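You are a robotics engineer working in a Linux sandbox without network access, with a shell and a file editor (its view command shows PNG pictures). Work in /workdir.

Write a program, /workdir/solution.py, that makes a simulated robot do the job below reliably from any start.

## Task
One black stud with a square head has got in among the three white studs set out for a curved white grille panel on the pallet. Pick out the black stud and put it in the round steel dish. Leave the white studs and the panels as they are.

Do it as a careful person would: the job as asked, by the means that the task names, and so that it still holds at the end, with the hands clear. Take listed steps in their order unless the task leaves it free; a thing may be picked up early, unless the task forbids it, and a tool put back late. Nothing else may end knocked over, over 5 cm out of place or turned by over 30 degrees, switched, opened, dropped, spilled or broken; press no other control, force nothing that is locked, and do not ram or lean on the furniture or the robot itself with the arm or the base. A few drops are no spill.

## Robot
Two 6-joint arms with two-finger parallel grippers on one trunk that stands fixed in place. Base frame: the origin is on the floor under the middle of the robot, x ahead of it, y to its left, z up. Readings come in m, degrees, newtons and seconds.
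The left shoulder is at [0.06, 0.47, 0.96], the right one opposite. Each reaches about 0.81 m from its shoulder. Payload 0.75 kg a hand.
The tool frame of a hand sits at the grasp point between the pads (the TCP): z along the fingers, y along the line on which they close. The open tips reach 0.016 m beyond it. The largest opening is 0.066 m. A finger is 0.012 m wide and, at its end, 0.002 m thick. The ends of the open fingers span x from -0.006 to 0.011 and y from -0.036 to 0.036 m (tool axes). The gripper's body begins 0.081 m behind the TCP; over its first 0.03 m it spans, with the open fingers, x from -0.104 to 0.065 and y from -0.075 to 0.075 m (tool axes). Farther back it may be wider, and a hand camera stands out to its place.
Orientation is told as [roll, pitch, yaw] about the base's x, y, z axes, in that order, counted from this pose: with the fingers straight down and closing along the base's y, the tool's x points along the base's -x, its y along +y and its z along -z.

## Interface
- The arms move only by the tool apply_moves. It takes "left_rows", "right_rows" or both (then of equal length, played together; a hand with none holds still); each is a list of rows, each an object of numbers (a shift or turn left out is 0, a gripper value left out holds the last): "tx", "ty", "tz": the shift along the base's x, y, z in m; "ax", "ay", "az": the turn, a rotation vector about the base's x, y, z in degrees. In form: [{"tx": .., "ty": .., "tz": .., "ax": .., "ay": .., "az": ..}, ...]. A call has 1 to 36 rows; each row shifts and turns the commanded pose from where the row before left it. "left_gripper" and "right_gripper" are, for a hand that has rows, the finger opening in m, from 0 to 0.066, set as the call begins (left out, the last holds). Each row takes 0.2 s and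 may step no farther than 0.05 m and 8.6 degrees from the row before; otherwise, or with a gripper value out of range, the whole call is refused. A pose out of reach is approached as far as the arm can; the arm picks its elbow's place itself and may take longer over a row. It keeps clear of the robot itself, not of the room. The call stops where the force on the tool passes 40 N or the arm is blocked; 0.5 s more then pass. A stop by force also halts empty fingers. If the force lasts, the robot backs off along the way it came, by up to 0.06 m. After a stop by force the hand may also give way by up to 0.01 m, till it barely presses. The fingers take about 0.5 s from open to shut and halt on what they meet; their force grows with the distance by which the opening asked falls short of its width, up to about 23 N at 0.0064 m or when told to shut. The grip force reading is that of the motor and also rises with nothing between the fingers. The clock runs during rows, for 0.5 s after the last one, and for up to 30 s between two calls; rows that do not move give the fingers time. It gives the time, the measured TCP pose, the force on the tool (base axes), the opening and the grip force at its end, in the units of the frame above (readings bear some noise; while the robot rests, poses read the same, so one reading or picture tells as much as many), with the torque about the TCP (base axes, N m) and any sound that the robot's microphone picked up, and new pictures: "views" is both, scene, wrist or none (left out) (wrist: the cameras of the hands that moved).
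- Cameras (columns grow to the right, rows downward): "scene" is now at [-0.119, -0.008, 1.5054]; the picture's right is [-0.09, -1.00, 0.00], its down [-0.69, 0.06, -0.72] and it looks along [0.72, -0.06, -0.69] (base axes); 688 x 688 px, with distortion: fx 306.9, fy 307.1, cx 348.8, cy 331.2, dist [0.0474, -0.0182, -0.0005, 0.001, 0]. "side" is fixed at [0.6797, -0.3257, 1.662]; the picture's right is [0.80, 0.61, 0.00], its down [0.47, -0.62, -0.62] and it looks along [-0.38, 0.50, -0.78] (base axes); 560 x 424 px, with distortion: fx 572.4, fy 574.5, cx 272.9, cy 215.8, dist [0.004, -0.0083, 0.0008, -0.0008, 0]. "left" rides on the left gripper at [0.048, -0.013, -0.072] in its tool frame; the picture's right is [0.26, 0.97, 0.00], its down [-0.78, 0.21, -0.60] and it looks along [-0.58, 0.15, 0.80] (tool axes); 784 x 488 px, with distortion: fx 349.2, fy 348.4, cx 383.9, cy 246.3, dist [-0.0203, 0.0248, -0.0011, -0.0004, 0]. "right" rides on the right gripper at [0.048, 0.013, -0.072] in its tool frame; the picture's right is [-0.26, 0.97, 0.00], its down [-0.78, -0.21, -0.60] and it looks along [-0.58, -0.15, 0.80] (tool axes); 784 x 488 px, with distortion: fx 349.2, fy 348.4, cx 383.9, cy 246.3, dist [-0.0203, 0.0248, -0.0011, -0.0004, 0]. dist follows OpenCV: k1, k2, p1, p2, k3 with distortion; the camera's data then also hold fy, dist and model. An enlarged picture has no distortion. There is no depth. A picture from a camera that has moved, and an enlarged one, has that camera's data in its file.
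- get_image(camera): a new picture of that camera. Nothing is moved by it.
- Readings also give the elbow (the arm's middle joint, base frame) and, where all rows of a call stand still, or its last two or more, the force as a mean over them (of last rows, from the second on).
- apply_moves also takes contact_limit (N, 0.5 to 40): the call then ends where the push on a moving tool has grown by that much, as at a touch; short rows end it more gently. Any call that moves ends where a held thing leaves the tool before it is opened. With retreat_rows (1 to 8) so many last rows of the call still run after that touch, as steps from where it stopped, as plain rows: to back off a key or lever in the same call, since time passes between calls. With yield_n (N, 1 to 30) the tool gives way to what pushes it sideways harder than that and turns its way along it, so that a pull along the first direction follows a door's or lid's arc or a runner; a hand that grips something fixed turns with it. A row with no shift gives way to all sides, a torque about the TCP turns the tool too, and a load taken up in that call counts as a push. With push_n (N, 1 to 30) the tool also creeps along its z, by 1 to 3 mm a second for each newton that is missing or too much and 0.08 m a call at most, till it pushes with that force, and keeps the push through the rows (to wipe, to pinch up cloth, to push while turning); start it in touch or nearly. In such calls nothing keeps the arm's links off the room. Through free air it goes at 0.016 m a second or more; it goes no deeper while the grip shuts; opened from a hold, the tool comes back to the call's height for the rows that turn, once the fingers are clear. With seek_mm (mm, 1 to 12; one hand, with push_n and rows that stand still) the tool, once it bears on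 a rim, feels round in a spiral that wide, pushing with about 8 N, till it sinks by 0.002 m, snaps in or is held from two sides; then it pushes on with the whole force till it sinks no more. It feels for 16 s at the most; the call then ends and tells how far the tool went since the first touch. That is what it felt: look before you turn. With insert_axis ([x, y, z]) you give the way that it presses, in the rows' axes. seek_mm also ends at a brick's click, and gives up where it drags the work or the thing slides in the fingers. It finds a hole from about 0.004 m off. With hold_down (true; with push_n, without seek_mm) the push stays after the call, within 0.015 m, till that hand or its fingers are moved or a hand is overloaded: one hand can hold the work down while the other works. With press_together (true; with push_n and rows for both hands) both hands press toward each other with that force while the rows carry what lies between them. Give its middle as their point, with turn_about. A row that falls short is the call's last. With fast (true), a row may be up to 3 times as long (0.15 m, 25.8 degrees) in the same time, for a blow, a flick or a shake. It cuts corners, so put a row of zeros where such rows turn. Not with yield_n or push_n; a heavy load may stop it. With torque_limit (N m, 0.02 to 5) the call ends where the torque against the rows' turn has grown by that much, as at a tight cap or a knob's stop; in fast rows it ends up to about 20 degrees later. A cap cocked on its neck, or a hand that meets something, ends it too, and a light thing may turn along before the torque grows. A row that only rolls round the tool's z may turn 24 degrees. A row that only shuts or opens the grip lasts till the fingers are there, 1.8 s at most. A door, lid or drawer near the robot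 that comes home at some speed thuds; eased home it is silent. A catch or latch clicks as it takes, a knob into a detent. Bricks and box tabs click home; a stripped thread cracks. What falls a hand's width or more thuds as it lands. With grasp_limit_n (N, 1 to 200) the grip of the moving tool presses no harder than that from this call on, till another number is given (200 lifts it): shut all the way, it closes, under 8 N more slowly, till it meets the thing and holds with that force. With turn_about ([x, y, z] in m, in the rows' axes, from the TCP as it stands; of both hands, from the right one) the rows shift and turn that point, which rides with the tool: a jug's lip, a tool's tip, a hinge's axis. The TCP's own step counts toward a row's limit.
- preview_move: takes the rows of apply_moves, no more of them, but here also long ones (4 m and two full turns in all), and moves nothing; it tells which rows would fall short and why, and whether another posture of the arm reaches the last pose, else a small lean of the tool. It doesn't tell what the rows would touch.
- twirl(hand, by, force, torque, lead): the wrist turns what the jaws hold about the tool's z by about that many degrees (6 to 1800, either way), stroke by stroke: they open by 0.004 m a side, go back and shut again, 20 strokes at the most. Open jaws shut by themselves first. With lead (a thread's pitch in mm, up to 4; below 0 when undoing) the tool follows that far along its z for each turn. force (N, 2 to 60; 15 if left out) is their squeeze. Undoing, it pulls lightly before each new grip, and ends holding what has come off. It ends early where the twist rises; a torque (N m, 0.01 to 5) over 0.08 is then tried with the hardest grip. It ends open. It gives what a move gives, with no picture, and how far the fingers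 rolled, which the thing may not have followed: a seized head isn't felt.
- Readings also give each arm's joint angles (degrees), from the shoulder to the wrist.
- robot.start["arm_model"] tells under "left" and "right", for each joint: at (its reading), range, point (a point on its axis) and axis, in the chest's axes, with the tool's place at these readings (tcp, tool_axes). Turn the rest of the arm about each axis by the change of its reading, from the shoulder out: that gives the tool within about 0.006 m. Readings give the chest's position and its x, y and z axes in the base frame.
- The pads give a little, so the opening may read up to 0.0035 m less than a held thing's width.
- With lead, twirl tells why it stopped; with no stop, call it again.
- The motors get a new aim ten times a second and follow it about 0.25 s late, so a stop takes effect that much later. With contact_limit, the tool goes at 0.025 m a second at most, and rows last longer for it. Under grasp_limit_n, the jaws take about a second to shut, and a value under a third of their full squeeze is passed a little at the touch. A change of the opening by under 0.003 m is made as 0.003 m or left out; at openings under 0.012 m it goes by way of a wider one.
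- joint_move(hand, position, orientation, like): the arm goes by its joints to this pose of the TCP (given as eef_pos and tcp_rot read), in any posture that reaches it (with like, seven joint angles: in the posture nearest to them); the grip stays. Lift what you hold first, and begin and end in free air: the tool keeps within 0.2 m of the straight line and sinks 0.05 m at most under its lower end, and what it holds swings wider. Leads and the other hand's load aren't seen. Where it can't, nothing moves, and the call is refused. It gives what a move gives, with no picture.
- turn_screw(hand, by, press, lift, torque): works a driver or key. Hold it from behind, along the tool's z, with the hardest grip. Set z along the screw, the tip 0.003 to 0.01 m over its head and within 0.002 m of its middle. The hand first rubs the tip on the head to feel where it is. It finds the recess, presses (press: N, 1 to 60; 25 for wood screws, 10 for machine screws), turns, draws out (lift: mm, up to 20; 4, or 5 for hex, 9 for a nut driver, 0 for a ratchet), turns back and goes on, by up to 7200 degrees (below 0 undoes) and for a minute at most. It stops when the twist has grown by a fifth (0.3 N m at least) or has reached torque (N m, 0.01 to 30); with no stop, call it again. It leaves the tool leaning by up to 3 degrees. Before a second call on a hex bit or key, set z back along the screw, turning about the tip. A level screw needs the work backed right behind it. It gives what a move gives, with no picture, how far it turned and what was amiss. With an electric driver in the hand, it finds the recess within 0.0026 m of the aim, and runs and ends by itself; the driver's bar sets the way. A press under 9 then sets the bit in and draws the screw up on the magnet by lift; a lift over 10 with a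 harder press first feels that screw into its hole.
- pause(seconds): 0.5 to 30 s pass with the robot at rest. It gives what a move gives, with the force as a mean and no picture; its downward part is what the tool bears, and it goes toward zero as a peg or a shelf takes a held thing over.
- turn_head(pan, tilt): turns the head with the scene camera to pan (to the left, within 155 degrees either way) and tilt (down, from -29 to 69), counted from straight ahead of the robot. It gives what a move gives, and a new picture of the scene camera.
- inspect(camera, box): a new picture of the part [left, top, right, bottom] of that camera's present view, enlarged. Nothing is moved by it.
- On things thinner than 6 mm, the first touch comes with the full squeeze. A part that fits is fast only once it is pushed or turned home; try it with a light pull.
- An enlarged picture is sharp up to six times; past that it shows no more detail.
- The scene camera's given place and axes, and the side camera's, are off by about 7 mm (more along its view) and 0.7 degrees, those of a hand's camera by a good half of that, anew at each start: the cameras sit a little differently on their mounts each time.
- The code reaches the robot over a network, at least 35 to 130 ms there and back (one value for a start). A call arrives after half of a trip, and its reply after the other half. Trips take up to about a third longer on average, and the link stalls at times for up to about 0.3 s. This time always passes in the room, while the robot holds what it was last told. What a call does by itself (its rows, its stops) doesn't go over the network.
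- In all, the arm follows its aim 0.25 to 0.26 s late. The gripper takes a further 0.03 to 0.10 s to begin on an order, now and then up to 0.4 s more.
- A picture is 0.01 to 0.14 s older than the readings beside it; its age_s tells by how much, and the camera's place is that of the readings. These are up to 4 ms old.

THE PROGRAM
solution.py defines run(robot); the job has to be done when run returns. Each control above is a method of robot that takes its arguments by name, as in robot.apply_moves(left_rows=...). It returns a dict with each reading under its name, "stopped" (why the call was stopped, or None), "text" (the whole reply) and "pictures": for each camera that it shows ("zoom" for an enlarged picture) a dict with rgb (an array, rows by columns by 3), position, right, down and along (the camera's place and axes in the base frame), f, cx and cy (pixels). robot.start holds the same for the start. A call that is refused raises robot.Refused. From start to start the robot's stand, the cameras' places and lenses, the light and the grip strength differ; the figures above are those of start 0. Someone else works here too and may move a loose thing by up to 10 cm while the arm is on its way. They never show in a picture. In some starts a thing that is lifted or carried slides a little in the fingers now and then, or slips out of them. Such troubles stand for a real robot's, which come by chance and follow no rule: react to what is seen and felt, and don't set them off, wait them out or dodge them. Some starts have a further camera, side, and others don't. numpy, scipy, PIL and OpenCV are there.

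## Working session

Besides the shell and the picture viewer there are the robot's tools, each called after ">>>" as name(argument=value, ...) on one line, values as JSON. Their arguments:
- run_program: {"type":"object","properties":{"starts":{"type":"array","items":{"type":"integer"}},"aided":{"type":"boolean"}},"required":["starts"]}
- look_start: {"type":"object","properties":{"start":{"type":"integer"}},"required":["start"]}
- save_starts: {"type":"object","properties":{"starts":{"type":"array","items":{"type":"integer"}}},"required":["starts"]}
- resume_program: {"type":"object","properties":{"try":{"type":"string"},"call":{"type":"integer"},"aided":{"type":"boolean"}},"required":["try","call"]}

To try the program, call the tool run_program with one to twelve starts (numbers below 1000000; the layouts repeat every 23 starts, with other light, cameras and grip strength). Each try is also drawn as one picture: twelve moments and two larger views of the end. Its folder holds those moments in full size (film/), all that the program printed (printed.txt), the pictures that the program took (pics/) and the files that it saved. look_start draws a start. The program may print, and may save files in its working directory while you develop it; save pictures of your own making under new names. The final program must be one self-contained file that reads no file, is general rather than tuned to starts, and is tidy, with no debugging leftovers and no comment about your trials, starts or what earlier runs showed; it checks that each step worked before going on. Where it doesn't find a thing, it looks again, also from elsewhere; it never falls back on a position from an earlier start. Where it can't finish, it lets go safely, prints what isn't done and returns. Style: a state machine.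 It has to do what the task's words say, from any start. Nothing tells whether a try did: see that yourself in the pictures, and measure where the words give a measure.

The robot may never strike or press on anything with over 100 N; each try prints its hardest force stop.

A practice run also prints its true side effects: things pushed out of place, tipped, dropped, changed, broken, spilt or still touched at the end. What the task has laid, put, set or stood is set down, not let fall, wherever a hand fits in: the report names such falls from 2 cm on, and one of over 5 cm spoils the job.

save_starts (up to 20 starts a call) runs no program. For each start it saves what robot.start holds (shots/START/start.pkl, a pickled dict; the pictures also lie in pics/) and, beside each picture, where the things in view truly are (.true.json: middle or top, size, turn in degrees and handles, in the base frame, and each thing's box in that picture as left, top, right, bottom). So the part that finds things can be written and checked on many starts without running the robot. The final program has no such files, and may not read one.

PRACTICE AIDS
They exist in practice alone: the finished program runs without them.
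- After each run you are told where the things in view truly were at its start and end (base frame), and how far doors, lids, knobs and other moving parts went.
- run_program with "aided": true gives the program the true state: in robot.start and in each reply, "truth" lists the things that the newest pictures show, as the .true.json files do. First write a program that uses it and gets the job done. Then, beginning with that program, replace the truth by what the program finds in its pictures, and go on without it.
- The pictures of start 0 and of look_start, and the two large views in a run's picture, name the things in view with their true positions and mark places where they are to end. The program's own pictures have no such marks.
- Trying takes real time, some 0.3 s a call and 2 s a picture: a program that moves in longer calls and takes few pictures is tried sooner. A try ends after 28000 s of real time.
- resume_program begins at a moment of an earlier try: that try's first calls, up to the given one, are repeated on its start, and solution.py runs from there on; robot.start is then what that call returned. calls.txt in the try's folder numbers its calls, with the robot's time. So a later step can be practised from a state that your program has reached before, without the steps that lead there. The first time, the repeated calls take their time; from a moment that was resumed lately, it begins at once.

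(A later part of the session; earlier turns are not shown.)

>>> run_program(starts=[0,1,2,4,5,6,7,8,9,10,11,12], aided=true)

```text
start 0: the program ran to its end; ended at 31 s after 25 calls; force stops 0; side effects: none; picture: runs/010_start0/film.png
truly, at the start (base frame, m): grille stud middle [0.613, -0.003, 0.974], turned -90.0 degrees; steel parts dish middle [0.43, 0.03, 0.941], turned -90.0 degrees; left-hand grille panel middle [0.558, 0.029, 0.953], turned -90.0 degrees; grille stud middle [0.651, -0.027, 0.974], turned -90.0 degrees; grille stud middle [0.653, 0.001, 0.974], turned -90.0 degrees; grille stud middle [0.654, 0.029, 0.974], turned -90.0 degrees
truly, at the end (base frame, m): grille stud middle [0.613, -0.003, 0.974], turned -90.0 degrees; steel parts dish middle [0.43, 0.03, 0.941], turned -90.0 degrees; grille stud middle [0.653, 0.001, 0.974], turned -90.0 degrees; grille stud middle [0.651, -0.027, 0.974], turned -90.0 degrees; grille stud middle [0.654, 0.029, 0.974], turned -90.0 degrees; left-hand grille panel middle [0.558, 0.029, 0.953], turned -90.0 degrees; right-hand grille panel middle [0.834, -0.005, 0.953], turned -90.0 degrees
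 0.76 [ 2.4098  0.2739 -4.5838] 28 [-0.6049  1.6877  0.    ] 0.9662606854674753
  stud 0.38278597593307495 [ 0.6082 -0.0018  0.9853] [ 2.9822 -0.1382 55.0478]
    13 apply r t 23.2 [0.5952, -0.0133, 1.0275] [40.4, 51.4, 0.0, 25.3, 0.2, 58.8, -0.1] F 13 gap 0.0391 
      truth [('grille', [0.613, -0.003, 0.974], 0), ('steel ', [0.43, 0.03, 0.941], 0)]
      truth [('grille', [0.613, -0.003, 0.974], 0), ('steel ', [0.43, 0.03, 0.941], 0)]
      truth [('grille', [0.613, -0.003, 0.974], 0), ('steel ', [0.43, 0.03, 0.941], 0)]
  look 0.68 [ 2.3688  0.4024 -4.6481] 20 [-0.4887  1.5651  0.    ] 0.9671164480015382
  stud 0.2813909649848938 [ 0.6085 -0.0025  0.9861] [12.6899 -1.0309 35.9361]
    16 apply r t 25.8 [0.6107, -0.0009, 1.0186] [40.4, 54.5, 0.0, 23.3, 0.2, 53.0, -0.1] F 22 gap 0.0391 
      truth [('grille', [0.613, -0.003, 0.974], 0), ('steel ', [0.43, 0.03, 0.941], 0)]
      truth [('grille', [0.613, -0.003, 0.974], 0), ('steel ', [0.43, 0.03, 0.941], 0)]
      truth [('grille', [0.613, -0.003, 0.974], 0), ('steel ', [0.43, 0.03, 0.941], 0)]
  look 0.77 [ 2.3145  0.2739 -4.8477] None [-0.4887  1.5651  0.    ] 0.9671164480015382
  final 0.21407198905944824 [ 0.6091 -0.0033  0.9863] [22.7798 -1.254  13.642 ]
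    19 apply r t 27.7 [0.6074, -0.0036, 1.0039] [40.4, 55.7, 0.0, 22.4, 0.2, 55.7, -0.1] F 29 gap 0.0391 
      truth [('grille', [0.613, -0.003, 0.974], 0), ('steel ', [0.43, 0.03, 0.941], 0)]
      truth [('grille', [0.613, -0.003, 0.974], 0), ('steel ', [0.43, 0.03, 0.941], 0)]
      truth [('grille', [0.613, -0.003, 0.974], 0), ('steel ', [0.43, 0.03, 0.941], 0)]
  look 0.75 [ 2.2601  0.1988 -4.8756] None [-0.4887  1.5651  0.    ] 0.9671164480015382
  final 0.2691892087459564 [ 0.6092 -0.0031  0.9869] [ 7.7767 -1.0508  7.3049]
    22 apply r t 29.5 [0.6085, -0.0029, 1.0025] [40.4, 56.6, 0.0, 20.9, 0.2, 56.3, -0.1] F 27 gap 0.0391 
      truth [('grille', [0.613, -0.003, 0.974], 0), ('steel ', [0.43, 0.03, 0.941], 0)]
      truth [('grille', [0.613, -0.003, 0.974], 0), ('steel ', [0.43, 0.03, 0.941], 0)]
      truth [('grille', [0.613, -0.003, 0.974], 0), ('steel ', [0.43, 0.03, 0.941], 0)]
  look 0.79 [ 2.2248  0.1934 -4.8518] None [-0.4887  1.5651  0.    ] 0.9671164480015382
  final 0.24254964292049408 [ 0.609  -0.0028  0.9868] [ 7.7631 -0.4521  5.4898]
    25 apply r t 31.4 [0.6095, -0.0024, 1.0039] [40.4, 56.7, 0.0, 20.5, 0.0, 56.1, -0.1] F 15 gap 0.0391 
      truth [('grille', [0.613, -0.003, 0.974], 0), ('steel ', [0.43, 0.03, 0.941], 0)]

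start 1: the program ran to its end; ended at 48 s after 39 calls; force stops 0; side effects: none; picture: runs/010_start1/film.png
truly, at the start (base frame, m): grille stud middle [0.663, 0.047, 0.974], turned -90.0 degrees; steel parts dish middle [0.48, 0.08, 0.941], turned -90.0 degrees; left-hand grille panel middle [0.608, 0.079, 0.953], turned -90.0 degrees
truly, at the end (base frame, m): grille stud middle [0.499, 0.081, 0.943], turned -129.0 degrees; steel parts dish middle [0.48, 0.08, 0.941], turned -90.0 degrees
 [0.48, 0.08, 0.941], 0)]
STATE lift
    24 apply l t 32.3 [0.6582, 0.058, 1.0395] [34.6, 51.3, 0.0, 27.7, 0.0, 47.5, 0.1] F 10 gap 0.0252 
      truth [('grille', [0.661, 0.048, 1.026], 4), ('steel ', [0.48, 0.08, 0.941], 0)]
      truth [('grille', [0.661, 0.048, 1.026], 4), ('steel ', [0.48, 0.08, 0.941], 0)]
STATE carry
    26 apply l t 37.6 [0.4844, 0.0856, 1.0264] [42.2, 45.3, 0.0, 26.3, -0.2, 99.0, 0.2] F 11 gap 0.0252 
      truth [('grille', [0.482, 0.087, 1.012], 40), ('steel ', [0.48, 0.08, 0.941], 0)]
      truth [('grille', [0.482, 0.087, 1.012], 40), ('steel ', [0.48, 0.08, 0.941], 0)]
      truth [('grille', [0.482, 0.087, 1.012], 40), ('steel ', [0.48, 0.08, 0.941], 0)]
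  look 0.7 [ 0.6154  1.2777 -6.1465] 18 [ 1.7213 -2.6475  0.    ] 0.963261475327799
STATE lower
    29 apply l t 40.1 [0.4865, 0.0836, 0.9688] [42.2, 45.5, 0.0, 36.8, -0.1, 91.2, 0.2] F 8 gap 0.0252 
      truth [('grille', [0.484, 0.085, 0.954], 43), ('steel ', [0.48, 0.08, 0.941], 0)]
    30 apply l t 41.1 [0.4869, 0.084, 0.9651] [42.2, 45.7, 0.0, 37.2, -0.3, 90.9, 0.2] F 7 gap 0.0252 
      truth [('grille', [0.484, 0.086, 0.951], 43), ('steel ', [0.48, 0.08, 0.941], 0)]
    31 apply l t 42.1 [0.4871, 0.0833, 0.9624] [42.2, 45.7, 0.0, 37.7, 0.0, 90.4, 0.0] F 30 gap 0.0249 
      truth [('grille', [0.484, 0.085, 0.948], 45), ('steel ', [0.48, 0.08, 0.941], 0)]
    32 apply l t 43.0 [0.4869, 0.0834, 0.9621] [42.2, 45.8, 0.0, 37.6, 0.0, 90.5, 0.0] F 21 gap 0.0249 
      truth [('grille', [0.484, 0.085, 0.948], 47), ('steel ', [0.48, 0.08, 0.941], 0)]
STATE release
      truth [('grille', [0.484, 0.085, 0.948], 47), ('steel ', [0.48, 0.08, 0.941], 0)]
    34 apply l t 44.6 [0.4855, 0.0847, 0.9559] [42.2, 46.1, 0.0, 38.2, 0.0, 90.5, 0.0] F 8 gap 0.0389 
      truth [('grille', [0.499, 0.081, 0.943], 90), ('steel ', [0.48, 0.08, 0.941], 0)]
    35 apply l t 46.4 [0.4821, 0.0889, 1.032] [42.1, 38.6, 0.0, 37.9, -0.1, 91.0, 0.0] F 8 gap 0.0389 
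      truth [('grille', [0.499, 0.081, 0.943], 90), ('steel ', [0.48, 0.08, 0.941], 0)]
      truth [('grille', [0.499, 0.081, 0.943], 90), ('steel ', [0.48, 0.08, 0.941], 0)]
    37 joint l t 48.2 [0.3997, 0.4092, 1.2771] [10.2, -8.4, 0.0, 59.8, 0.0, 100.1, -0.2] F 21 gap 0.0389 
      truth [('grille', [0.499, 0.081, 0.943], 90), ('steel ', [0.48, 0.08, 0.941], 0)]
      truth [('grille', [0.499, 0.081, 0.943], 90), ('steel ', [0.48, 0.08, 0.941], 0)]
      truth [('grille', [0.499, 0.081, 0.943], 90), ('steel ', [0.48, 0.08, 0.941], 0)]

start 2: the program ran to its end; ended at 46 s after 34 calls; force stops 0; side effects: none; picture: runs/010_start2/film.png
truly, at the start (base frame, m): grille stud middle [0.663, -0.003, 0.974], turned -90.0 degrees; steel parts dish middle [0.48, 0.03, 0.941], turned -90.0 degrees; left-hand grille panel middle [0.608, 0.029, 0.953], turned -90.0 degrees
truly, at the end (base frame, m): grille stud middle [0.498, 0.032, 0.943], turned -128.0 degrees; steel parts dish middle [0.48, 0.03, 0.941], turned -90.0 degrees
-1.4409  0.3851  0.    ] 0.9612794023111878
  final 0.29281339049339294 [0.6614 0.003  0.9796] [1.8134 0.1739 1.7429]
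STATE grip
    19 apply l t 29.2 [0.6586, 0.0062, 0.9848] [37.8, 57.8, 0.0, 28.9, -0.1, 33.8, 0.1] F 8 gap 0.025 
      truth [('grille', [0.663, -0.004, 0.975], 0), ('steel ', [0.48, 0.03, 0.941], 0)]
      truth [('grille', [0.663, -0.004, 0.975], 0), ('steel ', [0.48, 0.03, 0.941], 0)]
STATE lift
    21 apply l t 30.9 [0.6556, 0.0087, 1.0364] [37.8, 53.9, 0.0, 28.9, -0.3, 33.9, 0.1] F 7 gap 0.025 
      truth [('grille', [0.661, -0.001, 1.027], 4), ('steel ', [0.48, 0.03, 0.941], 0)]
      truth [('grille', [0.661, -0.001, 1.027], 4), ('steel ', [0.48, 0.03, 0.941], 0)]
STATE carry
    23 apply l t 36.5 [0.4799, 0.036, 1.0283] [46.1, 44.4, 0.0, 29.1, -0.5, 88.0, 0.1] F 13 gap 0.025 
      truth [('grille', [0.479, 0.035, 1.015], 41), ('steel ', [0.48, 0.03, 0.941], 0)]
      truth [('grille', [0.479, 0.035, 1.015], 41), ('steel ', [0.48, 0.03, 0.941], 0)]
      truth [('grille', [0.479, 0.035, 1.015], 41), ('steel ', [0.48, 0.03, 0.941], 0)]
  look 0.69 [ 5.2205  0.1421 -1.1384] 25 [-0.3028 -0.5581  0.    ] 0.9608754817219474
STATE lower
    26 apply l t 39.0 [0.4849, 0.0349, 0.9622] [45.8, 50.1, 0.0, 30.2, -0.4, 87.0, 0.4] F 8 gap 0.025 
      truth [('grille', [0.483, 0.034, 0.948], 47), ('steel ', [0.48, 0.03, 0.941], 0)]
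    27 apply l t 40.0 [0.4851, 0.0348, 0.9621] [45.8, 50.3, 0.0, 29.9, -0.5, 87.2, 0.4] F 30 gap 0.025 
      truth [('grille', [0.483, 0.034, 0.948], 47), ('steel ', [0.48, 0.03, 0.941], 0)]
STATE release
      truth [('grille', [0.483, 0.034, 0.948], 47), ('steel ', [0.48, 0.03, 0.941], 0)]
    29 apply l t 42.4 [0.485, 0.0352, 0.9659] [45.8, 50.5, 0.0, 28.9, -0.4, 88.0, 0.4] F 19 gap 0.0391 
      truth [('grille', [0.498, 0.032, 0.943], 90), ('steel ', [0.48, 0.03, 0.941], 0)]
    30 apply l t 44.2 [0.4828, 0.037, 1.0477] [45.8, 42.8, 0.0, 28.9, -0.4, 87.0, 0.4] F 15 gap 0.0391 
      truth [('grille', [0.498, 0.032, 0.943], 90), ('steel ', [0.48, 0.03, 0.941], 0)]
      truth [('grille', [0.498, 0.032, 0.943], 90), ('steel ', [0.48, 0.03, 0.941], 0)]
    32 joint l t 46.0 [0.3992, 0.4084, 1.2781] [10.2, -8.7, 0.0, 60.0, 0.1, 99.7, 0.0] F 21 gap 0.0391 
      truth [('grille', [0.498, 0.032, 0.943], 90), ('steel ', [0.48, 0.03, 0.941], 0)]
      truth [('grille', [0.498, 0.032, 0.943], 90), ('steel ', [0.48, 0.03, 0.941], 0)]
      truth [('grille', [0.498, 0.032, 0.943], 90), ('steel ', [0.48, 0.03, 0.941], 0)]

start 4: the program ran to its end; ended at 46 s after 35 calls; force stops 0; side effects: none; picture: runs/010_start4/film.png
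truly, at the start (base frame, m): grille stud middle [0.663, 0.047, 0.974], turned -90.0 degrees; steel parts dish middle [0.48, 0.08, 0.941], turned -90.0 degrees; left-hand grille panel middle [0.608, 0.079, 0.953], turned -90.0 degrees
truly, at the end (base frame, m): grille stud middle [0.496, 0.075, 0.943], turned -139.0 degrees; steel parts dish middle [0.48, 0.08, 0.941], turned -90.0 degrees
0.0, 0.5, 45.3, -0.3] F 20 gap 0.0251 
      truth [('grille', [0.662, 0.046, 0.975], 0), ('steel ', [0.48, 0.08, 0.941], 0)]
      truth [('grille', [0.662, 0.046, 0.975], 0), ('steel ', [0.48, 0.08, 0.941], 0)]
STATE lift
    21 apply l t 29.8 [0.657, 0.0542, 1.0413] [34.8, 50.4, 0.0, 29.8, 0.2, 45.2, -0.3] F 23 gap 0.0251 
      truth [('grille', [0.661, 0.048, 1.027], 4), ('steel ', [0.48, 0.08, 0.941], 0)]
      truth [('grille', [0.661, 0.048, 1.027], 4), ('steel ', [0.48, 0.08, 0.941], 0)]
STATE carry
    23 apply l t 35.0 [0.4813, 0.0842, 1.0396] [42.5, 42.9, 0.0, 28.3, -0.1, 97.5, 0.0] F 14 gap 0.0182 
      truth [('grille', [0.481, 0.086, 1.022], 40), ('steel ', [0.48, 0.08, 0.941], 0)]
      truth [('grille', [0.481, 0.086, 1.022], 40), ('steel ', [0.48, 0.08, 0.941], 0)]
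      truth [('grille', [0.481, 0.086, 1.023], 40), ('steel ', [0.48, 0.08, 0.941], 0)]
  look 0.66 [ 1.4495 -0.9574 -7.3353] 16 [ 1.1948 -0.4484  0.    ] 0.9637764363987066
STATE lower
    26 apply l t 37.5 [0.4882, 0.0831, 0.9668] [42.2, 46.2, 0.0, 36.0, -0.4, 91.5, 0.0] F 8 gap 0.0182 
      truth [('grille', [0.487, 0.086, 0.95], 44), ('steel ', [0.48, 0.08, 0.941], 0)]
    27 apply l t 38.6 [0.4877, 0.0827, 0.965] [42.2, 46.4, 0.0, 36.0, -0.1, 91.5, 0.0] F 7 gap 0.0181 
      truth [('grille', [0.487, 0.086, 0.949], 45), ('steel ', [0.48, 0.08, 0.941], 0)]
    28 apply l t 39.5 [0.4878, 0.0827, 0.9649] [42.2, 46.4, 0.0, 36.0, -0.2, 91.5, 0.0] F 19 gap 0.0181 
      truth [('grille', [0.487, 0.086, 0.949], 45), ('steel ', [0.48, 0.08, 0.941], 0)]
STATE release
      truth [('grille', [0.487, 0.086, 0.949], 45), ('steel ', [0.48, 0.08, 0.941], 0)]
    30 apply l t 41.7 [0.4881, 0.0829, 0.968] [42.2, 46.4, 0.0, 35.4, -0.2, 92.0, 0.0] F 5 gap 0.0391 
      truth [('grille', [0.496, 0.075, 0.943], 90), ('steel ', [0.48, 0.08, 0.941], 0)]
    31 apply l t 43.5 [0.4833, 0.0884, 1.0367] [42.1, 39.0, 0.0, 36.4, -0.2, 91.8, 0.0] F 13 gap 0.0391 
      truth [('grille', [0.496, 0.075, 0.943], 90), ('steel ', [0.48, 0.08, 0.941], 0)]
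      truth [('grille', [0.496, 0.075, 0.943], 90), ('steel ', [0.48, 0.08, 0.941], 0)]
    33 joint l t 45.3 [0.3993, 0.4091, 1.2779] [10.2, -8.4, 0.0, 59.7, 0.0, 100.1, -0.1] F 19 gap 0.0391 
      truth [('grille', [0.496, 0.075, 0.943], 90), ('steel ', [0.48, 0.08, 0.941], 0)]
      truth [('grille', [0.496, 0.075, 0.943], 90), ('steel ', [0.48, 0.08, 0.941], 0)]
      truth [('grille', [0.496, 0.075, 0.943], 90), ('steel ', [0.48, 0.08, 0.941], 0)]

start 5: the program ran to its end; ended at 49 s after 38 calls; force stops 0; side effects: none; picture: runs/010_start5/film.png
truly, at the start (base frame, m): grille stud middle [0.663, -0.003, 0.974], turned -90.0 degrees; steel parts dish middle [0.48, 0.03, 0.941], turned -90.0 degrees; left-hand grille panel middle [0.608, 0.029, 0.953], turned -90.0 degrees
truly, at the end (base frame, m): grille stud middle [0.499, 0.047, 0.943], turned -45.0 degrees; steel parts dish middle [0.48, 0.03, 0.941], turned -90.0 degrees
, 0.0, 25.3, -0.3, 35.8, 0.3] F 27 gap 0.0254 
      truth [('grille', [0.662, -0.003, 0.975], 2), ('steel ', [0.48, 0.03, 0.941], 0)]
      truth [('grille', [0.662, -0.003, 0.975], 2), ('steel ', [0.48, 0.03, 0.941], 0)]
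STATE lift
    24 apply r t 34.1 [0.6599, -0.0056, 1.0253] [37.8, 56.5, 0.0, 25.8, -0.6, 34.4, 0.6] F 8 gap 0.0254 
      truth [('grille', [0.661, -0.003, 1.027], 4), ('steel ', [0.48, 0.03, 0.941], 0)]
      truth [('grille', [0.661, -0.003, 1.027], 4), ('steel ', [0.48, 0.03, 0.941], 0)]
STATE carry
    26 apply r t 38.7 [0.4859, 0.0338, 1.0178] [49.8, 50.8, 0.0, 22.6, 0.0, 75.9, 0.0] F 18 gap 0.0254 
      truth [('grille', [0.482, 0.04, 1.012], 28), ('steel ', [0.48, 0.03, 0.941], 0)]
      truth [('grille', [0.482, 0.04, 1.012], 28), ('steel ', [0.48, 0.03, 0.941], 0)]
      truth [('grille', [0.482, 0.04, 1.012], 28), ('steel ', [0.48, 0.03, 0.941], 0)]
  look 0.66 [-0.3781 -1.9985  0.3815] 16 [4.7846 0.15   0.    ] 0.9549780287224043
STATE lower
    29 apply r t 41.3 [0.4865, 0.035, 0.9605] [49.7, 54.9, 0.0, 24.3, 0.3, 75.1, 0.1] F 28 gap 0.0254 
      truth [('grille', [0.482, 0.04, 0.953], 34), ('steel ', [0.48, 0.03, 0.941], 0)]
    30 apply r t 42.4 [0.4864, 0.0347, 0.9567] [49.7, 55.1, 0.0, 24.5, 0.3, 75.0, 0.1] F 22 gap 0.0254 
      truth [('grille', [0.482, 0.04, 0.95], 34), ('steel ', [0.48, 0.03, 0.941], 0)]
    31 apply r t 43.4 [0.4863, 0.0345, 0.9566] [49.7, 54.9, 0.0, 25.0, 0.3, 74.8, 0.1] F 13 gap 0.0254 
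      truth [('grille', [0.482, 0.04, 0.949], 34), ('steel ', [0.48, 0.03, 0.941], 0)]
STATE release
      truth [('grille', [0.482, 0.04, 0.949], 34), ('steel ', [0.48, 0.03, 0.941], 0)]
    33 apply r t 45.1 [0.4875, 0.0361, 0.9539] [49.7, 56.8, 0.0, 21.7, 0.4, 76.3, 0.1] F 6 gap 0.0394 
      truth [('grille', [0.499, 0.047, 0.943], 90), ('steel ', [0.48, 0.03, 0.941], 0)]
    34 apply r t 46.9 [0.4843, 0.0313, 1.0422] [49.6, 49.3, 0.0, 21.3, 0.4, 76.9, 0.1] F 11 gap 0.0394 
      truth [('grille', [0.499, 0.047, 0.943], 90), ('steel ', [0.48, 0.03, 0.941], 0)]
      truth [('grille', [0.499, 0.047, 0.943], 90), ('steel ', [0.48, 0.03, 0.941], 0)]
    36 joint r t 49.0 [0.4003, -0.4093, 1.2733] [10.2, -8.4, 0.0, 60.5, -0.2, 99.9, 0.0] F 11 gap 0.0394 
      truth [('grille', [0.499, 0.047, 0.943], 90), ('steel ', [0.48, 0.03, 0.941], 0)]
      truth [('grille', [0.499, 0.047, 0.943], 90), ('steel ', [0.48, 0.03, 0.941], 0)]
      truth [('grille', [0.499, 0.047, 0.943], 90), ('steel ', [0.48, 0.03, 0.941], 0)]

start 6: the program ran to its end; ended at 32 s after 25 calls; force stops 0; side effects: none; picture: runs/010_start6/film.png
truly, at the start (base frame, m): grille stud middle [0.613, -0.003, 0.974], turned -90.0 degrees; steel parts dish middle [0.43, 0.03, 0.941], turned -90.0 degrees; left-hand grille panel middle [0.558, 0.029, 0.953], turned -90.0 degrees; grille stud middle [0.654, 0.029, 0.974], turned -90.0 degrees; grille stud middle [0.651, -0.027, 0.974], turned -90.0 degrees; grille stud middle [0.653, 0.001, 0.974], turned -90.0 degrees
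truly, at the end (base frame, m): grille stud middle [0.613, -0.003, 0.974], turned -90.0 degrees; steel parts dish middle [0.43, 0.03, 0.941], turned -90.0 degrees; grille stud middle [0.653, 0.001, 0.974], turned -90.0 degrees; grille stud middle [0.651, -0.027, 0.974], turned -90.0 degrees; grille stud middle [0.654, 0.029, 0.974], turned -90.0 degrees; left-hand grille panel middle [0.558, 0.029, 0.953], turned -90.0 degrees; right-hand grille panel middle [0.834, -0.005, 0.953], turned -90.0 degrees
, 0.941], 0)]
  look 0.76 [-0.1209  3.9117 -6.5963] 23 [1.1039 1.8316 0.    ] 0.9630652048673171
  stud 0.3389039635658264 [ 0.6098 -0.0017  0.9821] [-2.0856 -4.3944 52.1184]
    13 apply r t 23.4 [0.5992, -0.0122, 1.0253] [40.4, 51.4, 0.0, 26.3, -0.1, 56.9, -0.1] F 15 gap 0.0391 
      truth [('grille', [0.613, -0.003, 0.974], 0), ('steel ', [0.43, 0.03, 0.941], 0)]
      truth [('grille', [0.613, -0.003, 0.974], 0), ('steel ', [0.43, 0.03, 0.941], 0)]
      truth [('grille', [0.613, -0.003, 0.974], 0), ('steel ', [0.43, 0.03, 0.941], 0)]
  look 0.75 [-0.2016  3.9412 -6.9515] 21 [1.1669 0.9092 0.    ] 0.9651290341018236
  stud 0.24771560728549957 [ 0.6082 -0.0039  0.9841] [17.8758 -0.4297 31.5467]
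    16 apply r t 25.8 [0.6099, -0.0045, 1.0135] [40.2, 54.4, 0.0, 24.0, 0.0, 53.8, 0.0] F 10 gap 0.0391 
      truth [('grille', [0.613, -0.003, 0.974], 0), ('steel ', [0.43, 0.03, 0.941], 0)]
      truth [('grille', [0.613, -0.003, 0.974], 0), ('steel ', [0.43, 0.03, 0.941], 0)]
      truth [('grille', [0.613, -0.003, 0.974], 0), ('steel ', [0.43, 0.03, 0.941], 0)]
  look 0.77 [-0.1463  3.9678 -7.1204] None [1.1669 0.9092 0.    ] 0.9651290341018236
  final 0.2381593883037567 [ 0.6083 -0.0042  0.984 ] [19.5786  0.4619 12.9845]
    19 apply r t 27.7 [0.6076, -0.0041, 1.0055] [40.4, 54.8, 0.0, 24.1, 0.0, 54.5, 0.0] F 31 gap 0.0391 
      truth [('grille', [0.613, -0.003, 0.974], 0), ('steel ', [0.43, 0.03, 0.941], 0)]
      truth [('grille', [0.613, -0.003, 0.974], 0), ('steel ', [0.43, 0.03, 0.941], 0)]
      truth [('grille', [0.613, -0.003, 0.974], 0), ('steel ', [0.43, 0.03, 0.941], 0)]
  look 0.7 [-0.2016  3.9893 -6.9515] None [1.1669 0.9092 0.    ] 0.9651290341018236
  final 0.21178875863552094 [ 0.6075 -0.0038  0.9828] [13.4065 -0.337   9.615 ]
    22 apply r t 29.6 [0.6074, -0.0042, 0.996] [40.4, 56.1, 0.0, 22.7, -0.1, 55.8, 0.0] F 7 gap 0.0391 
      truth [('grille', [0.613, -0.003, 0.974], 0), ('steel ', [0.43, 0.03, 0.941], 0)]
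      truth [('grille', [0.613, -0.003, 0.974], 0), ('steel ', [0.43, 0.03, 0.941], 0)]
      truth [('grille', [0.613, -0.003, 0.974], 0), ('steel ', [0.43, 0.03, 0.941], 0)]
  look 0.8 [-0.2222  3.9653 -7.006 ] None [1.1669 0.9092 0.    ] 0.9651290341018236
  final 0.22462908923625946 [ 0.6083 -0.0041  0.9844] [ 4.7351 -0.7805  2.7261]
    25 apply r t 31.5 [0.6084, -0.0033, 0.9932] [40.4, 56.7, 0.0, 22.1, -0.2, 55.8, 0.2] F 17 gap 0.0391 
      truth [('grille', [0.613, -0.003, 0.974], 0), ('steel ', [0.43, 0.03, 0.941], 0)]

start 7: the program ran to its end; ended at 32 s after 25 calls; force stops 0; side effects: none; picture: runs/010_start7/film.png
truly, at the start (base frame, m): grille stud middle [0.663, 0.047, 0.974], turned -90.0 degrees; steel parts dish middle [0.48, 0.08, 0.941], turned -90.0 degrees; left-hand grille panel middle [0.608, 0.079, 0.953], turned -90.0 degrees
truly, at the end (base frame, m): grille stud middle [0.663, 0.047, 0.974], turned -90.0 degrees; steel parts dish middle [0.48, 0.08, 0.941], turned -90.0 degrees; grille stud middle [0.703, 0.051, 0.974], turned -90.0 degrees; grille stud middle [0.701, 0.023, 0.974], turned -90.0 degrees; grille stud middle [0.704, 0.079, 0.974], turned -90.0 degrees; left-hand grille panel middle [0.608, 0.079, 0.953], turned -90.0 degrees; right-hand grille panel middle [0.884, 0.045, 0.953], turned -90.0 degrees
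, ('steel ', [0.48, 0.08, 0.941], 0)]
  look 0.8 [-0.6706 -1.039  -1.653 ] 17 [ 2.9329 -2.0307  0.    ] 0.9606678430034077
  stud 0.33602356910705566 [0.6647 0.0528 0.9797] [ 0.2428 -2.0886 56.6596]
    13 apply l t 23.1 [0.6496, 0.0656, 1.0012] [34.5, 52.9, 0.0, 28.0, -0.3, 53.2, 0.2] F 13 gap 0.039 
      truth [('grille', [0.663, 0.047, 0.974], 0), ('steel ', [0.48, 0.08, 0.941], 0)]
      truth [('grille', [0.663, 0.047, 0.974], 0), ('steel ', [0.48, 0.08, 0.941], 0)]
      truth [('grille', [0.663, 0.047, 0.974], 0), ('steel ', [0.48, 0.08, 0.941], 0)]
  look 0.84 [-0.6126 -0.9375 -1.7474] 8 [ 2.9413 -2.0409  0.    ] 0.9608407376556831
  stud 0.33296653628349304 [0.6644 0.0528 0.9798] [-1.2918 -3.5756 22.6774]
    16 apply l t 25.6 [0.6637, 0.0535, 0.9991] [34.6, 55.3, 0.0, 26.6, 0.0, 46.8, 0.1] F 24 gap 0.039 
      truth [('grille', [0.663, 0.047, 0.974], 0), ('steel ', [0.48, 0.08, 0.941], 0)]
      truth [('grille', [0.663, 0.047, 0.974], 0), ('steel ', [0.48, 0.08, 0.941], 0)]
      truth [('grille', [0.663, 0.047, 0.974], 0), ('steel ', [0.48, 0.08, 0.941], 0)]
  look 0.77 [-0.4924 -0.8989 -1.7481] None [ 2.9413 -2.0409  0.    ] 0.9608407376556831
  final 0.3688167333602905 [0.6643 0.0532 0.9792] [12.0946 -1.1343  6.9808]
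    19 apply l t 27.6 [0.6626, 0.054, 0.9975] [34.6, 55.9, 0.0, 25.2, -0.1, 48.5, 0.1] F 19 gap 0.039 
      truth [('grille', [0.663, 0.047, 0.974], 0), ('steel ', [0.48, 0.08, 0.941], 0)]
      truth [('grille', [0.663, 0.047, 0.974], 0), ('steel ', [0.48, 0.08, 0.941], 0)]
      truth [('grille', [0.663, 0.047, 0.974], 0), ('steel ', [0.48, 0.08, 0.941], 0)]
  look 0.77 [-0.5989 -0.9375 -1.7474] None [ 2.9413 -2.0409  0.    ] 0.9608407376556831
  final 0.36053532361984253 [0.6645 0.0534 0.9792] [ 9.9525 -0.5494  7.0999]
    22 apply l t 29.7 [0.6632, 0.0537, 0.9997] [34.6, 56.0, 0.0, 24.8, -0.1, 48.4, 0.1] F 25 gap 0.039 
      truth [('grille', [0.663, 0.047, 0.974], 0), ('steel ', [0.48, 0.08, 0.941], 0)]
      truth [('grille', [0.663, 0.047, 0.974], 0), ('steel ', [0.48, 0.08, 0.941], 0)]
      truth [('grille', [0.663, 0.047, 0.974], 0), ('steel ', [0.48, 0.08, 0.941], 0)]
  look 0.76 [-0.5602 -1.0426 -1.733 ] None [ 2.9413 -2.0409  0.    ] 0.9608407376556831
  final 0.300040602684021 [0.6643 0.0531 0.9792] [12.102  -1.1735  7.911 ]
    25 apply l t 31.8 [0.6629, 0.054, 0.9887] [34.6, 56.2, 0.0, 26.2, -0.2, 47.7, 0.1] F 28 gap 0.039 
      truth [('grille', [0.663, 0.047, 0.974], 0), ('steel ', [0.48, 0.08, 0.941], 0)]

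start 8: the program ran to its end; ended at 46 s after 35 calls; force stops 0; side effects: none; picture: runs/010_start8/film.png
truly, at the start (base frame, m): grille stud middle [0.663, -0.003, 0.974], turned -90.0 degrees; steel parts dish middle [0.48, 0.03, 0.941], turned -90.0 degrees; left-hand grille panel middle [0.608, 0.029, 0.953], turned -90.0 degrees
truly, at the end (base frame, m): grille stud middle [0.481, 0.032, 0.943], turned -138.0 degrees; steel parts dish middle [0.48, 0.03, 0.941], turned -90.0 degrees
30.9, 0.3, 28.6, -0.3] F 17 gap 0.0252 
      truth [('grille', [0.662, -0.005, 0.975], 2), ('steel ', [0.48, 0.03, 0.941], 0)]
      truth [('grille', [0.662, -0.005, 0.975], 2), ('steel ', [0.48, 0.03, 0.941], 0)]
STATE lift
    21 apply l t 30.4 [0.6575, 0.0045, 1.0276] [37.8, 53.7, 0.0, 32.1, 0.6, 29.1, -0.6] F 9 gap 0.0252 
      truth [('grille', [0.657, -0.002, 1.024], 4), ('steel ', [0.48, 0.03, 0.941], 0)]
      truth [('grille', [0.657, -0.002, 1.024], 4), ('steel ', [0.48, 0.03, 0.941], 0)]
STATE carry
    23 apply l t 36.1 [0.4861, 0.0349, 1.0198] [45.6, 44.8, 0.0, 30.2, -0.1, 85.8, 0.6] F 12 gap 0.0168 
      truth [('grille', [0.472, 0.039, 1.02], 43), ('steel ', [0.48, 0.03, 0.941], 0)]
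      truth [('grille', [0.472, 0.039, 1.02], 44), ('steel ', [0.48, 0.03, 0.941], 0)]
      truth [('grille', [0.472, 0.039, 1.021], 43), ('steel ', [0.48, 0.03, 0.941], 0)]
  look 0.62 [ 1.5057  1.1323 -3.2797] 17 [-2.1725 -0.9213  0.    ] 0.9546602285742483
STATE lower
    26 apply l t 38.4 [0.4885, 0.0303, 0.9576] [45.7, 50.4, 0.0, 30.8, 0.1, 84.8, -0.3] F 9 gap 0.0168 
      truth [('grille', [0.475, 0.035, 0.958], 49), ('steel ', [0.48, 0.03, 0.941], 0)]
    27 apply l t 39.4 [0.4886, 0.0306, 0.95] [45.7, 51.6, 0.0, 29.8, 0.1, 85.5, -0.3] F 32 gap 0.0168 
      truth [('grille', [0.475, 0.035, 0.95], 50), ('steel ', [0.48, 0.03, 0.941], 0)]
    28 apply l t 40.3 [0.4891, 0.0303, 0.9497] [45.7, 51.2, 0.0, 30.6, 0.1, 84.8, -0.3] F 29 gap 0.0168 
      truth [('grille', [0.475, 0.035, 0.95], 49), ('steel ', [0.48, 0.03, 0.941], 0)]
STATE release
      truth [('grille', [0.475, 0.035, 0.95], 49), ('steel ', [0.48, 0.03, 0.941], 0)]
    30 apply l t 42.4 [0.4875, 0.0288, 0.9496] [45.8, 50.8, 0.0, 31.5, 0.2, 84.1, -0.3] F 29 gap 0.0386 
      truth [('grille', [0.481, 0.032, 0.943], 90), ('steel ', [0.48, 0.03, 0.941], 0)]
    31 apply l t 44.2 [0.484, 0.0333, 1.0248] [45.7, 44.1, 0.0, 30.7, 0.3, 85.4, -0.6] F 8 gap 0.0389 
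      truth [('grille', [0.481, 0.032, 0.943], 90), ('steel ', [0.48, 0.03, 0.941], 0)]
      truth [('grille', [0.481, 0.032, 0.943], 90), ('steel ', [0.48, 0.03, 0.941], 0)]
    33 joint l t 46.0 [0.3999, 0.4091, 1.2777] [10.1, -8.5, 0.0, 59.8, 0.1, 100.0, 0.0] F 19 gap 0.0389 
      truth [('grille', [0.481, 0.032, 0.943], 90), ('steel ', [0.48, 0.03, 0.941], 0)]
      truth [('grille', [0.481, 0.032, 0.943], 90), ('steel ', [0.48, 0.03, 0.941], 0)]
      truth [('grille', [0.481, 0.032, 0.943], 90), ('steel ', [0.48, 0.03, 0.941], 0)]

start 9: the program ran to its end; ended at 32 s after 25 calls; force stops 0; side effects: none; picture: runs/010_start9/film.png
truly, at the start (base frame, m): grille stud middle [0.613, -0.003, 0.974], turned -90.0 degrees; steel parts dish middle [0.43, 0.03, 0.941], turned -90.0 degrees; left-hand grille panel middle [0.558, 0.029, 0.953], turned -90.0 degrees; grille stud middle [0.654, 0.029, 0.974], turned -90.0 degrees; grille stud middle [0.651, -0.027, 0.974], turned -90.0 degrees; grille stud middle [0.653, 0.001, 0.974], turned -90.0 degrees
truly, at the end (base frame, m): grille stud middle [0.613, -0.003, 0.974], turned -90.0 degrees; steel parts dish middle [0.43, 0.03, 0.941], turned -90.0 degrees; grille stud middle [0.653, 0.001, 0.974], turned -90.0 degrees; grille stud middle [0.651, -0.027, 0.974], turned -90.0 degrees; grille stud middle [0.654, 0.029, 0.974], turned -90.0 degrees; left-hand grille panel middle [0.558, 0.029, 0.953], turned -90.0 degrees; right-hand grille panel middle [0.834, -0.005, 0.953], turned -90.0 degrees
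  look 0.78 [ 0.2009 -1.8673  0.8337] 25 [ 1.6272 -0.3343  0.    ] 0.9577436610645208
  stud 0.38355275988578796 [ 0.6116 -0.0039  0.9767] [-1.3156  0.3003 53.4606]
    13 apply r t 23.6 [0.5982, -0.0158, 1.0143] [40.3, 51.2, 0.0, 28.0, -0.3, 56.9, -0.3] F 16 gap 0.039 
      truth [('grille', [0.613, -0.003, 0.974], 0), ('steel ', [0.43, 0.03, 0.941], 0)]
      truth [('grille', [0.613, -0.003, 0.974], 0), ('steel ', [0.43, 0.03, 0.941], 0)]
      truth [('grille', [0.613, -0.003, 0.974], 0), ('steel ', [0.43, 0.03, 0.941], 0)]
  look 0.64 [ 0.2094 -1.8679  0.7603] 20 [ 1.5565 -0.6577  0.    ] 0.9584187887135426
  stud 0.22016304731369019 [ 0.6098 -0.0046  0.9774] [12.0363  0.9714 31.3275]
    16 apply r t 25.9 [0.6089, -0.0043, 0.9882] [40.3, 55.3, 0.0, 26.0, -0.1, 53.1, 0.5] F 28 gap 0.039 
      truth [('grille', [0.613, -0.003, 0.974], 0), ('steel ', [0.43, 0.03, 0.941], 0)]
      truth [('grille', [0.613, -0.003, 0.974], 0), ('steel ', [0.43, 0.03, 0.941], 0)]
      truth [('grille', [0.613, -0.003, 0.974], 0), ('steel ', [0.43, 0.03, 0.941], 0)]
  look 0.82 [ 0.2153 -1.8751  0.4853] None [ 1.5565 -0.6577  0.    ] 0.9584187887135426
  final 0.23239031434059143 [ 0.6095 -0.0047  0.9765] [ 5.4482 -0.9123  2.1437]
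    19 apply r t 28.1 [0.608, -0.0044, 0.9921] [40.3, 55.4, 0.0, 24.9, -0.1, 54.2, 0.4] F 9 gap 0.039 
      truth [('grille', [0.613, -0.003, 0.974], 0), ('steel ', [0.43, 0.03, 0.941], 0)]
      truth [('grille', [0.613, -0.003, 0.974], 0), ('steel ', [0.43, 0.03, 0.941], 0)]
      truth [('grille', [0.613, -0.003, 0.974], 0), ('steel ', [0.43, 0.03, 0.941], 0)]
  look 0.79 [ 0.2094 -1.8679  0.6347] None [ 1.5565 -0.6577  0.    ] 0.9584187887135426
  final 0.20912107825279236 [ 0.6093 -0.004   0.9771] [ 7.0834 -0.8221  5.1381]
    22 apply r t 30.1 [0.6083, -0.0052, 0.9898] [40.3, 55.3, 0.0, 25.4, -0.2, 54.0, 0.4] F 2 gap 0.039 
      truth [('grille', [0.613, -0.003, 0.974], 0), ('steel ', [0.43, 0.03, 0.941], 0)]
      truth [('grille', [0.613, -0.003, 0.974], 0), ('steel ', [0.43, 0.03, 0.941], 0)]
      truth [('grille', [0.613, -0.003, 0.974], 0), ('steel ', [0.43, 0.03, 0.941], 0)]
  look 0.83 [ 0.2009 -1.8751  0.4225] None [ 1.5565 -0.6577  0.    ] 0.9584187887135426
  final 0.24746572971343994 [ 0.6095 -0.0046  0.9763] [ 6.0257 -0.5402  4.1669]
    25 apply r t 32.2 [0.6083, -0.0048, 0.9954] [40.3, 55.5, 0.0, 24.1, 0.0, 54.6, 0.4] F 15 gap 0.039 
      truth [('grille', [0.613, -0.003, 0.974], 0), ('steel ', [0.43, 0.03, 0.941], 0)]

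start 10: the program ran to its end; ended at 32 s after 25 calls; force stops 0; side effects: none; picture: runs/010_start10/film.png
truly, at the start (base frame, m): grille stud middle [0.663, 0.047, 0.974], turned -90.0 degrees; steel parts dish middle [0.48, 0.08, 0.941], turned -90.0 degrees; left-hand grille panel middle [0.608, 0.079, 0.953], turned -90.0 degrees
truly, at the end (base frame, m): grille stud middle [0.663, 0.047, 0.974], turned -90.0 degrees; steel parts dish middle [0.48, 0.08, 0.941], turned -90.0 degrees; grille stud middle [0.703, 0.051, 0.974], turned -90.0 degrees; grille stud middle [0.701, 0.023, 0.974], turned -90.0 degrees; grille stud middle [0.704, 0.079, 0.974], turned -90.0 degrees; left-hand grille panel middle [0.608, 0.079, 0.953], turned -90.0 degrees; right-hand grille panel middle [0.884, 0.045, 0.953], turned -90.0 degrees
 ('steel ', [0.48, 0.08, 0.941], 0)]
  look 0.77 [-1.0517  0.7723  3.549 ] 17 [-2.0518  1.4488  0.    ] 0.9636309287340956
  stud 0.26297855377197266 [0.6571 0.0439 0.9826] [ 0.5382 -2.5185 49.7417]
    13 apply l t 23.0 [0.6445, 0.0559, 1.0275] [35.4, 53.3, 0.0, 23.3, -0.1, 55.5, 0.0] F 24 gap 0.039 
      truth [('grille', [0.663, 0.047, 0.974], 0), ('steel ', [0.48, 0.08, 0.941], 0)]
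      truth [('grille', [0.663, 0.047, 0.974], 0), ('steel ', [0.48, 0.08, 0.941], 0)]
      truth [('grille', [0.663, 0.047, 0.974], 0), ('steel ', [0.48, 0.08, 0.941], 0)]
  look 0.73 [-1.1393  0.6886  3.8024] 9 [-2.2899  1.5092  0.    ] 0.9641804602027082
  stud 0.2533249855041504 [0.6573 0.0435 0.9832] [18.289  -0.6678 36.7498]
    16 apply l t 25.9 [0.6594, 0.0424, 1.0336] [35.4, 55.9, 0.0, 20.5, 0.6, 49.0, -0.3] F 18 gap 0.039 
      truth [('grille', [0.663, 0.047, 0.974], 0), ('steel ', [0.48, 0.08, 0.941], 0)]
      truth [('grille', [0.663, 0.047, 0.974], 0), ('steel ', [0.48, 0.08, 0.941], 0)]
      truth [('grille', [0.663, 0.047, 0.974], 0), ('steel ', [0.48, 0.08, 0.941], 0)]
  look 0.87 [-1.1466  0.6252  3.7918] None [-2.2899  1.5092  0.    ] 0.9641804602027082
  final -0.023278921842575073 [0.661  0.0438 0.9883] [33.5689  4.6023 20.4714]
    19 apply l t 27.9 [0.6582, 0.0454, 1.0085] [35.3, 58.0, 0.0, 19.4, 0.0, 51.8, 0.1] F 10 gap 0.039 
      truth [('grille', [0.663, 0.047, 0.974], 0), ('steel ', [0.48, 0.08, 0.941], 0)]
      truth [('grille', [0.663, 0.047, 0.974], 0), ('steel ', [0.48, 0.08, 0.941], 0)]
      truth [('grille', [0.663, 0.047, 0.974], 0), ('steel ', [0.48, 0.08, 0.941], 0)]
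  look 0.81 [-1.1539  0.5618  3.8024] None [-2.2899  1.5092  0.    ] 0.9641804602027082
  final 0.2724018096923828 [0.6582 0.0423 0.9825] [16.1814 -1.2721 11.8578]
    22 apply l t 29.8 [0.6596, 0.0447, 0.9985] [35.3, 59.1, 0.0, 18.8, 0.1, 51.8, 0.0] F 9 gap 0.039 
      truth [('grille', [0.663, 0.047, 0.974], 0), ('steel ', [0.48, 0.08, 0.941], 0)]
      truth [('grille', [0.663, 0.047, 0.974], 0), ('steel ', [0.48, 0.08, 0.941], 0)]
      truth [('grille', [0.663, 0.047, 0.974], 0), ('steel ', [0.48, 0.08, 0.941], 0)]
  look 0.69 [-1.2167  0.5635  3.7918] None [-2.2899  1.5092  0.    ] 0.9641804602027082
  final 0.2994878888130188 [0.6582 0.0426 0.9818] [ 9.9422 -1.6791  4.7623]
    25 apply l t 31.7 [0.6595, 0.0447, 1.0021] [35.3, 60.7, 0.0, 14.9, 0.1, 54.1, 0.0] F 7 gap 0.039 
      truth [('grille', [0.663, 0.047, 0.974], 0), ('steel ', [0.48, 0.08, 0.941], 0)]

start 11: the program ran to its end; ended at 48 s after 35 calls; force stops 0; side effects: none; picture: runs/010_start11/film.png
truly, at the start (base frame, m): grille stud middle [0.663, -0.003, 0.974], turned -90.0 degrees; steel parts dish middle [0.48, 0.03, 0.941], turned -90.0 degrees; left-hand grille panel middle [0.608, 0.029, 0.953], turned -90.0 degrees
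truly, at the end (base frame, m): grille stud middle [0.493, 0.02, 0.943], turned -138.0 degrees; steel parts dish middle [0.48, 0.03, 0.941], turned -90.0 degrees
.0, 28.0, -0.1, 33.6, 0.0] F 5 gap 0.0254 
      truth [('grille', [0.664, -0.002, 0.975], 4), ('steel ', [0.48, 0.03, 0.941], 0)]
      truth [('grille', [0.664, -0.002, 0.975], 4), ('steel ', [0.48, 0.03, 0.941], 0)]
STATE lift
    21 apply l t 31.6 [0.6594, 0.0059, 1.0402] [37.8, 55.6, 0.0, 25.6, -0.2, 34.3, 0.0] F 11 gap 0.0254 
      truth [('grille', [0.664, -0.002, 1.029], 6), ('steel ', [0.48, 0.03, 0.941], 0)]
      truth [('grille', [0.664, -0.002, 1.029], 6), ('steel ', [0.48, 0.03, 0.941], 0)]
STATE carry
    23 apply l t 37.4 [0.4797, 0.0351, 1.0291] [46.1, 46.2, 0.0, 25.4, -0.1, 90.5, 0.1] F 8 gap 0.0179 
      truth [('grille', [0.476, 0.038, 1.015], 45), ('steel ', [0.48, 0.03, 0.941], 0)]
      truth [('grille', [0.476, 0.038, 1.015], 45), ('steel ', [0.48, 0.03, 0.941], 0)]
      truth [('grille', [0.476, 0.038, 1.016], 45), ('steel ', [0.48, 0.03, 0.941], 0)]
  look 0.63 [-3.182  -2.7055  6.6247] 19 [ 0.4108 -0.7417  0.    ] 0.9596574277245846
STATE lower
    26 apply l t 40.0 [0.4876, 0.0269, 0.9664] [46.1, 53.2, 0.0, 23.6, -0.1, 89.4, 0.1] F 29 gap 0.0179 
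      truth [('grille', [0.483, 0.03, 0.952], 49), ('steel ', [0.48, 0.03, 0.941], 0)]
    27 apply l t 41.0 [0.4882, 0.0262, 0.9625] [46.1, 54.2, 0.0, 22.4, -0.1, 89.9, 0.1] F 28 gap 0.0179 
      truth [('grille', [0.484, 0.029, 0.948], 49), ('steel ', [0.48, 0.03, 0.941], 0)]
    28 apply l t 42.0 [0.4885, 0.0258, 0.9622] [46.1, 54.3, 0.0, 22.4, -0.1, 89.8, 0.1] F 28 gap 0.0179 
      truth [('grille', [0.484, 0.029, 0.948], 50), ('steel ', [0.48, 0.03, 0.941], 0)]
STATE release
      truth [('grille', [0.484, 0.029, 0.948], 50), ('steel ', [0.48, 0.03, 0.941], 0)]
    30 apply l t 43.8 [0.4881, 0.0259, 0.9587] [46.1, 54.3, 0.0, 22.9, -0.1, 89.5, 0.1] F 9 gap 0.039 
      truth [('grille', [0.493, 0.02, 0.943], 90), ('steel ', [0.48, 0.03, 0.941], 0)]
    31 apply l t 45.3 [0.4849, 0.0284, 1.0389] [46.1, 46.6, 0.0, 23.4, 0.0, 88.9, 0.1] F 9 gap 0.039 
      truth [('grille', [0.493, 0.02, 0.943], 90), ('steel ', [0.48, 0.03, 0.941], 0)]
      truth [('grille', [0.493, 0.02, 0.943], 90), ('steel ', [0.48, 0.03, 0.941], 0)]
    33 joint l t 47.3 [0.3998, 0.409, 1.2784] [10.2, -8.6, 0.0, 60.0, -0.1, 99.6, -0.1] F 19 gap 0.039 
      truth [('grille', [0.493, 0.02, 0.943], 90), ('steel ', [0.48, 0.03, 0.941], 0)]
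      truth [('grille', [0.493, 0.02, 0.943], 90), ('steel ', [0.48, 0.03, 0.941], 0)]
      truth [('grille', [0.493, 0.02, 0.943], 90), ('steel ', [0.48, 0.03, 0.941], 0)]

start 12: the program ran to its end; ended at 44 s after 34 calls; force stops 0; side effects: none; picture: runs/010_start12/film.png
truly, at the start (base frame, m): grille stud middle [0.613, -0.003, 0.974], turned -90.0 degrees; steel parts dish middle [0.43, 0.03, 0.941], turned -90.0 degrees; left-hand grille panel middle [0.558, 0.029, 0.953], turned -90.0 degrees; grille stud middle [0.651, -0.027, 0.974], turned -90.0 degrees; grille stud middle [0.653, 0.001, 0.974], turned -90.0 degrees; grille stud middle [0.654, 0.029, 0.974], turned -90.0 degrees
truly, at the end (base frame, m): grille stud middle [0.437, 0.037, 0.943], turned -48.0 degrees; steel parts dish middle [0.43, 0.03, 0.941], turned -90.0 degrees
19] None [3.186  3.2725 0.    ] 0.9572776556082375
  final 0.4003666341304779 [0.6105 0.007  0.977 ] [0.6845 1.2023 1.7674]
STATE grip
    19 apply r t 28.9 [0.61, 0.0045, 0.9841] [40.9, 54.0, 0.0, 30.8, -0.4, 46.5, 0.2] F 24 gap 0.0252 
      truth [('grille', [0.614, -0.003, 0.975], 1), ('steel ', [0.43, 0.03, 0.941], 0)]
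      truth [('grille', [0.614, -0.003, 0.975], 1), ('steel ', [0.43, 0.03, 0.941], 0)]
STATE lift
    21 apply r t 30.7 [0.6064, 0.0018, 1.0322] [40.9, 50.6, 0.0, 29.6, -0.4, 48.1, 0.2] F 8 gap 0.0252 
      truth [('grille', [0.61, -0.006, 1.023], 3), ('steel ', [0.43, 0.03, 0.941], 0)]
      truth [('grille', [0.61, -0.006, 1.023], 3), ('steel ', [0.43, 0.03, 0.941], 0)]
STATE carry
    23 apply r t 34.4 [0.4284, 0.0357, 1.026] [53.9, 44.7, 0.0, 30.5, 0.0, 80.5, -0.1] F 28 gap 0.0182 
      truth [('grille', [0.422, 0.023, 1.02], 25), ('steel ', [0.43, 0.03, 0.941], 0)]
      truth [('grille', [0.422, 0.023, 1.02], 25), ('steel ', [0.43, 0.03, 0.941], 0)]
      truth [('grille', [0.422, 0.023, 1.02], 25), ('steel ', [0.43, 0.03, 0.941], 0)]
  look 0.55 [7.4551 0.2643 1.1759] 21 [2.5546 3.6149 0.    ] 0.9555140224769003
STATE lower
    26 apply r t 37.1 [0.4347, 0.0392, 0.954] [53.6, 51.4, 0.0, 30.4, 0.3, 79.6, -0.1] F 21 gap 0.0182 
      truth [('grille', [0.428, 0.026, 0.95], 31), ('steel ', [0.43, 0.03, 0.941], 0)]
    27 apply r t 38.1 [0.4349, 0.0404, 0.9531] [53.6, 51.4, 0.0, 30.7, 0.4, 79.1, -0.1] F 20 gap 0.0178 
      truth [('grille', [0.428, 0.027, 0.949], 35), ('steel ', [0.43, 0.03, 0.941], 0)]
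STATE release
      truth [('grille', [0.428, 0.027, 0.949], 35), ('steel ', [0.43, 0.03, 0.941], 0)]
    29 apply r t 39.8 [0.4325, 0.0417, 0.9514] [53.8, 51.6, 0.0, 30.6, 0.5, 79.2, 0.0] F 18 gap 0.0385 
      truth [('grille', [0.437, 0.037, 0.943], 90), ('steel ', [0.43, 0.03, 0.941], 0)]
    30 apply r t 41.4 [0.429, 0.0358, 1.0302] [53.8, 43.5, 0.0, 32.2, 0.1, 79.0, 0.2] F 27 gap 0.0388 
      truth [('grille', [0.437, 0.037, 0.943], 90), ('steel ', [0.43, 0.03, 0.941], 0)]
      truth [('grille', [0.437, 0.037, 0.943], 90), ('steel ', [0.43, 0.03, 0.941], 0)]
    32 joint r t 43.4 [0.4002, -0.4089, 1.2778] [10.3, -8.3, 0.0, 59.5, -0.2, 100.1, 0.2] F 20 gap 0.0388 
      truth [('grille', [0.437, 0.037, 0.943], 90), ('steel ', [0.43, 0.03, 0.941], 0)]
      truth [('grille', [0.437, 0.037, 0.943], 90), ('steel ', [0.43, 0.03, 0.941], 0)]
      truth [('grille', [0.437, 0.037, 0.943], 90), ('steel ', [0.43, 0.03, 0.941], 0)]
```

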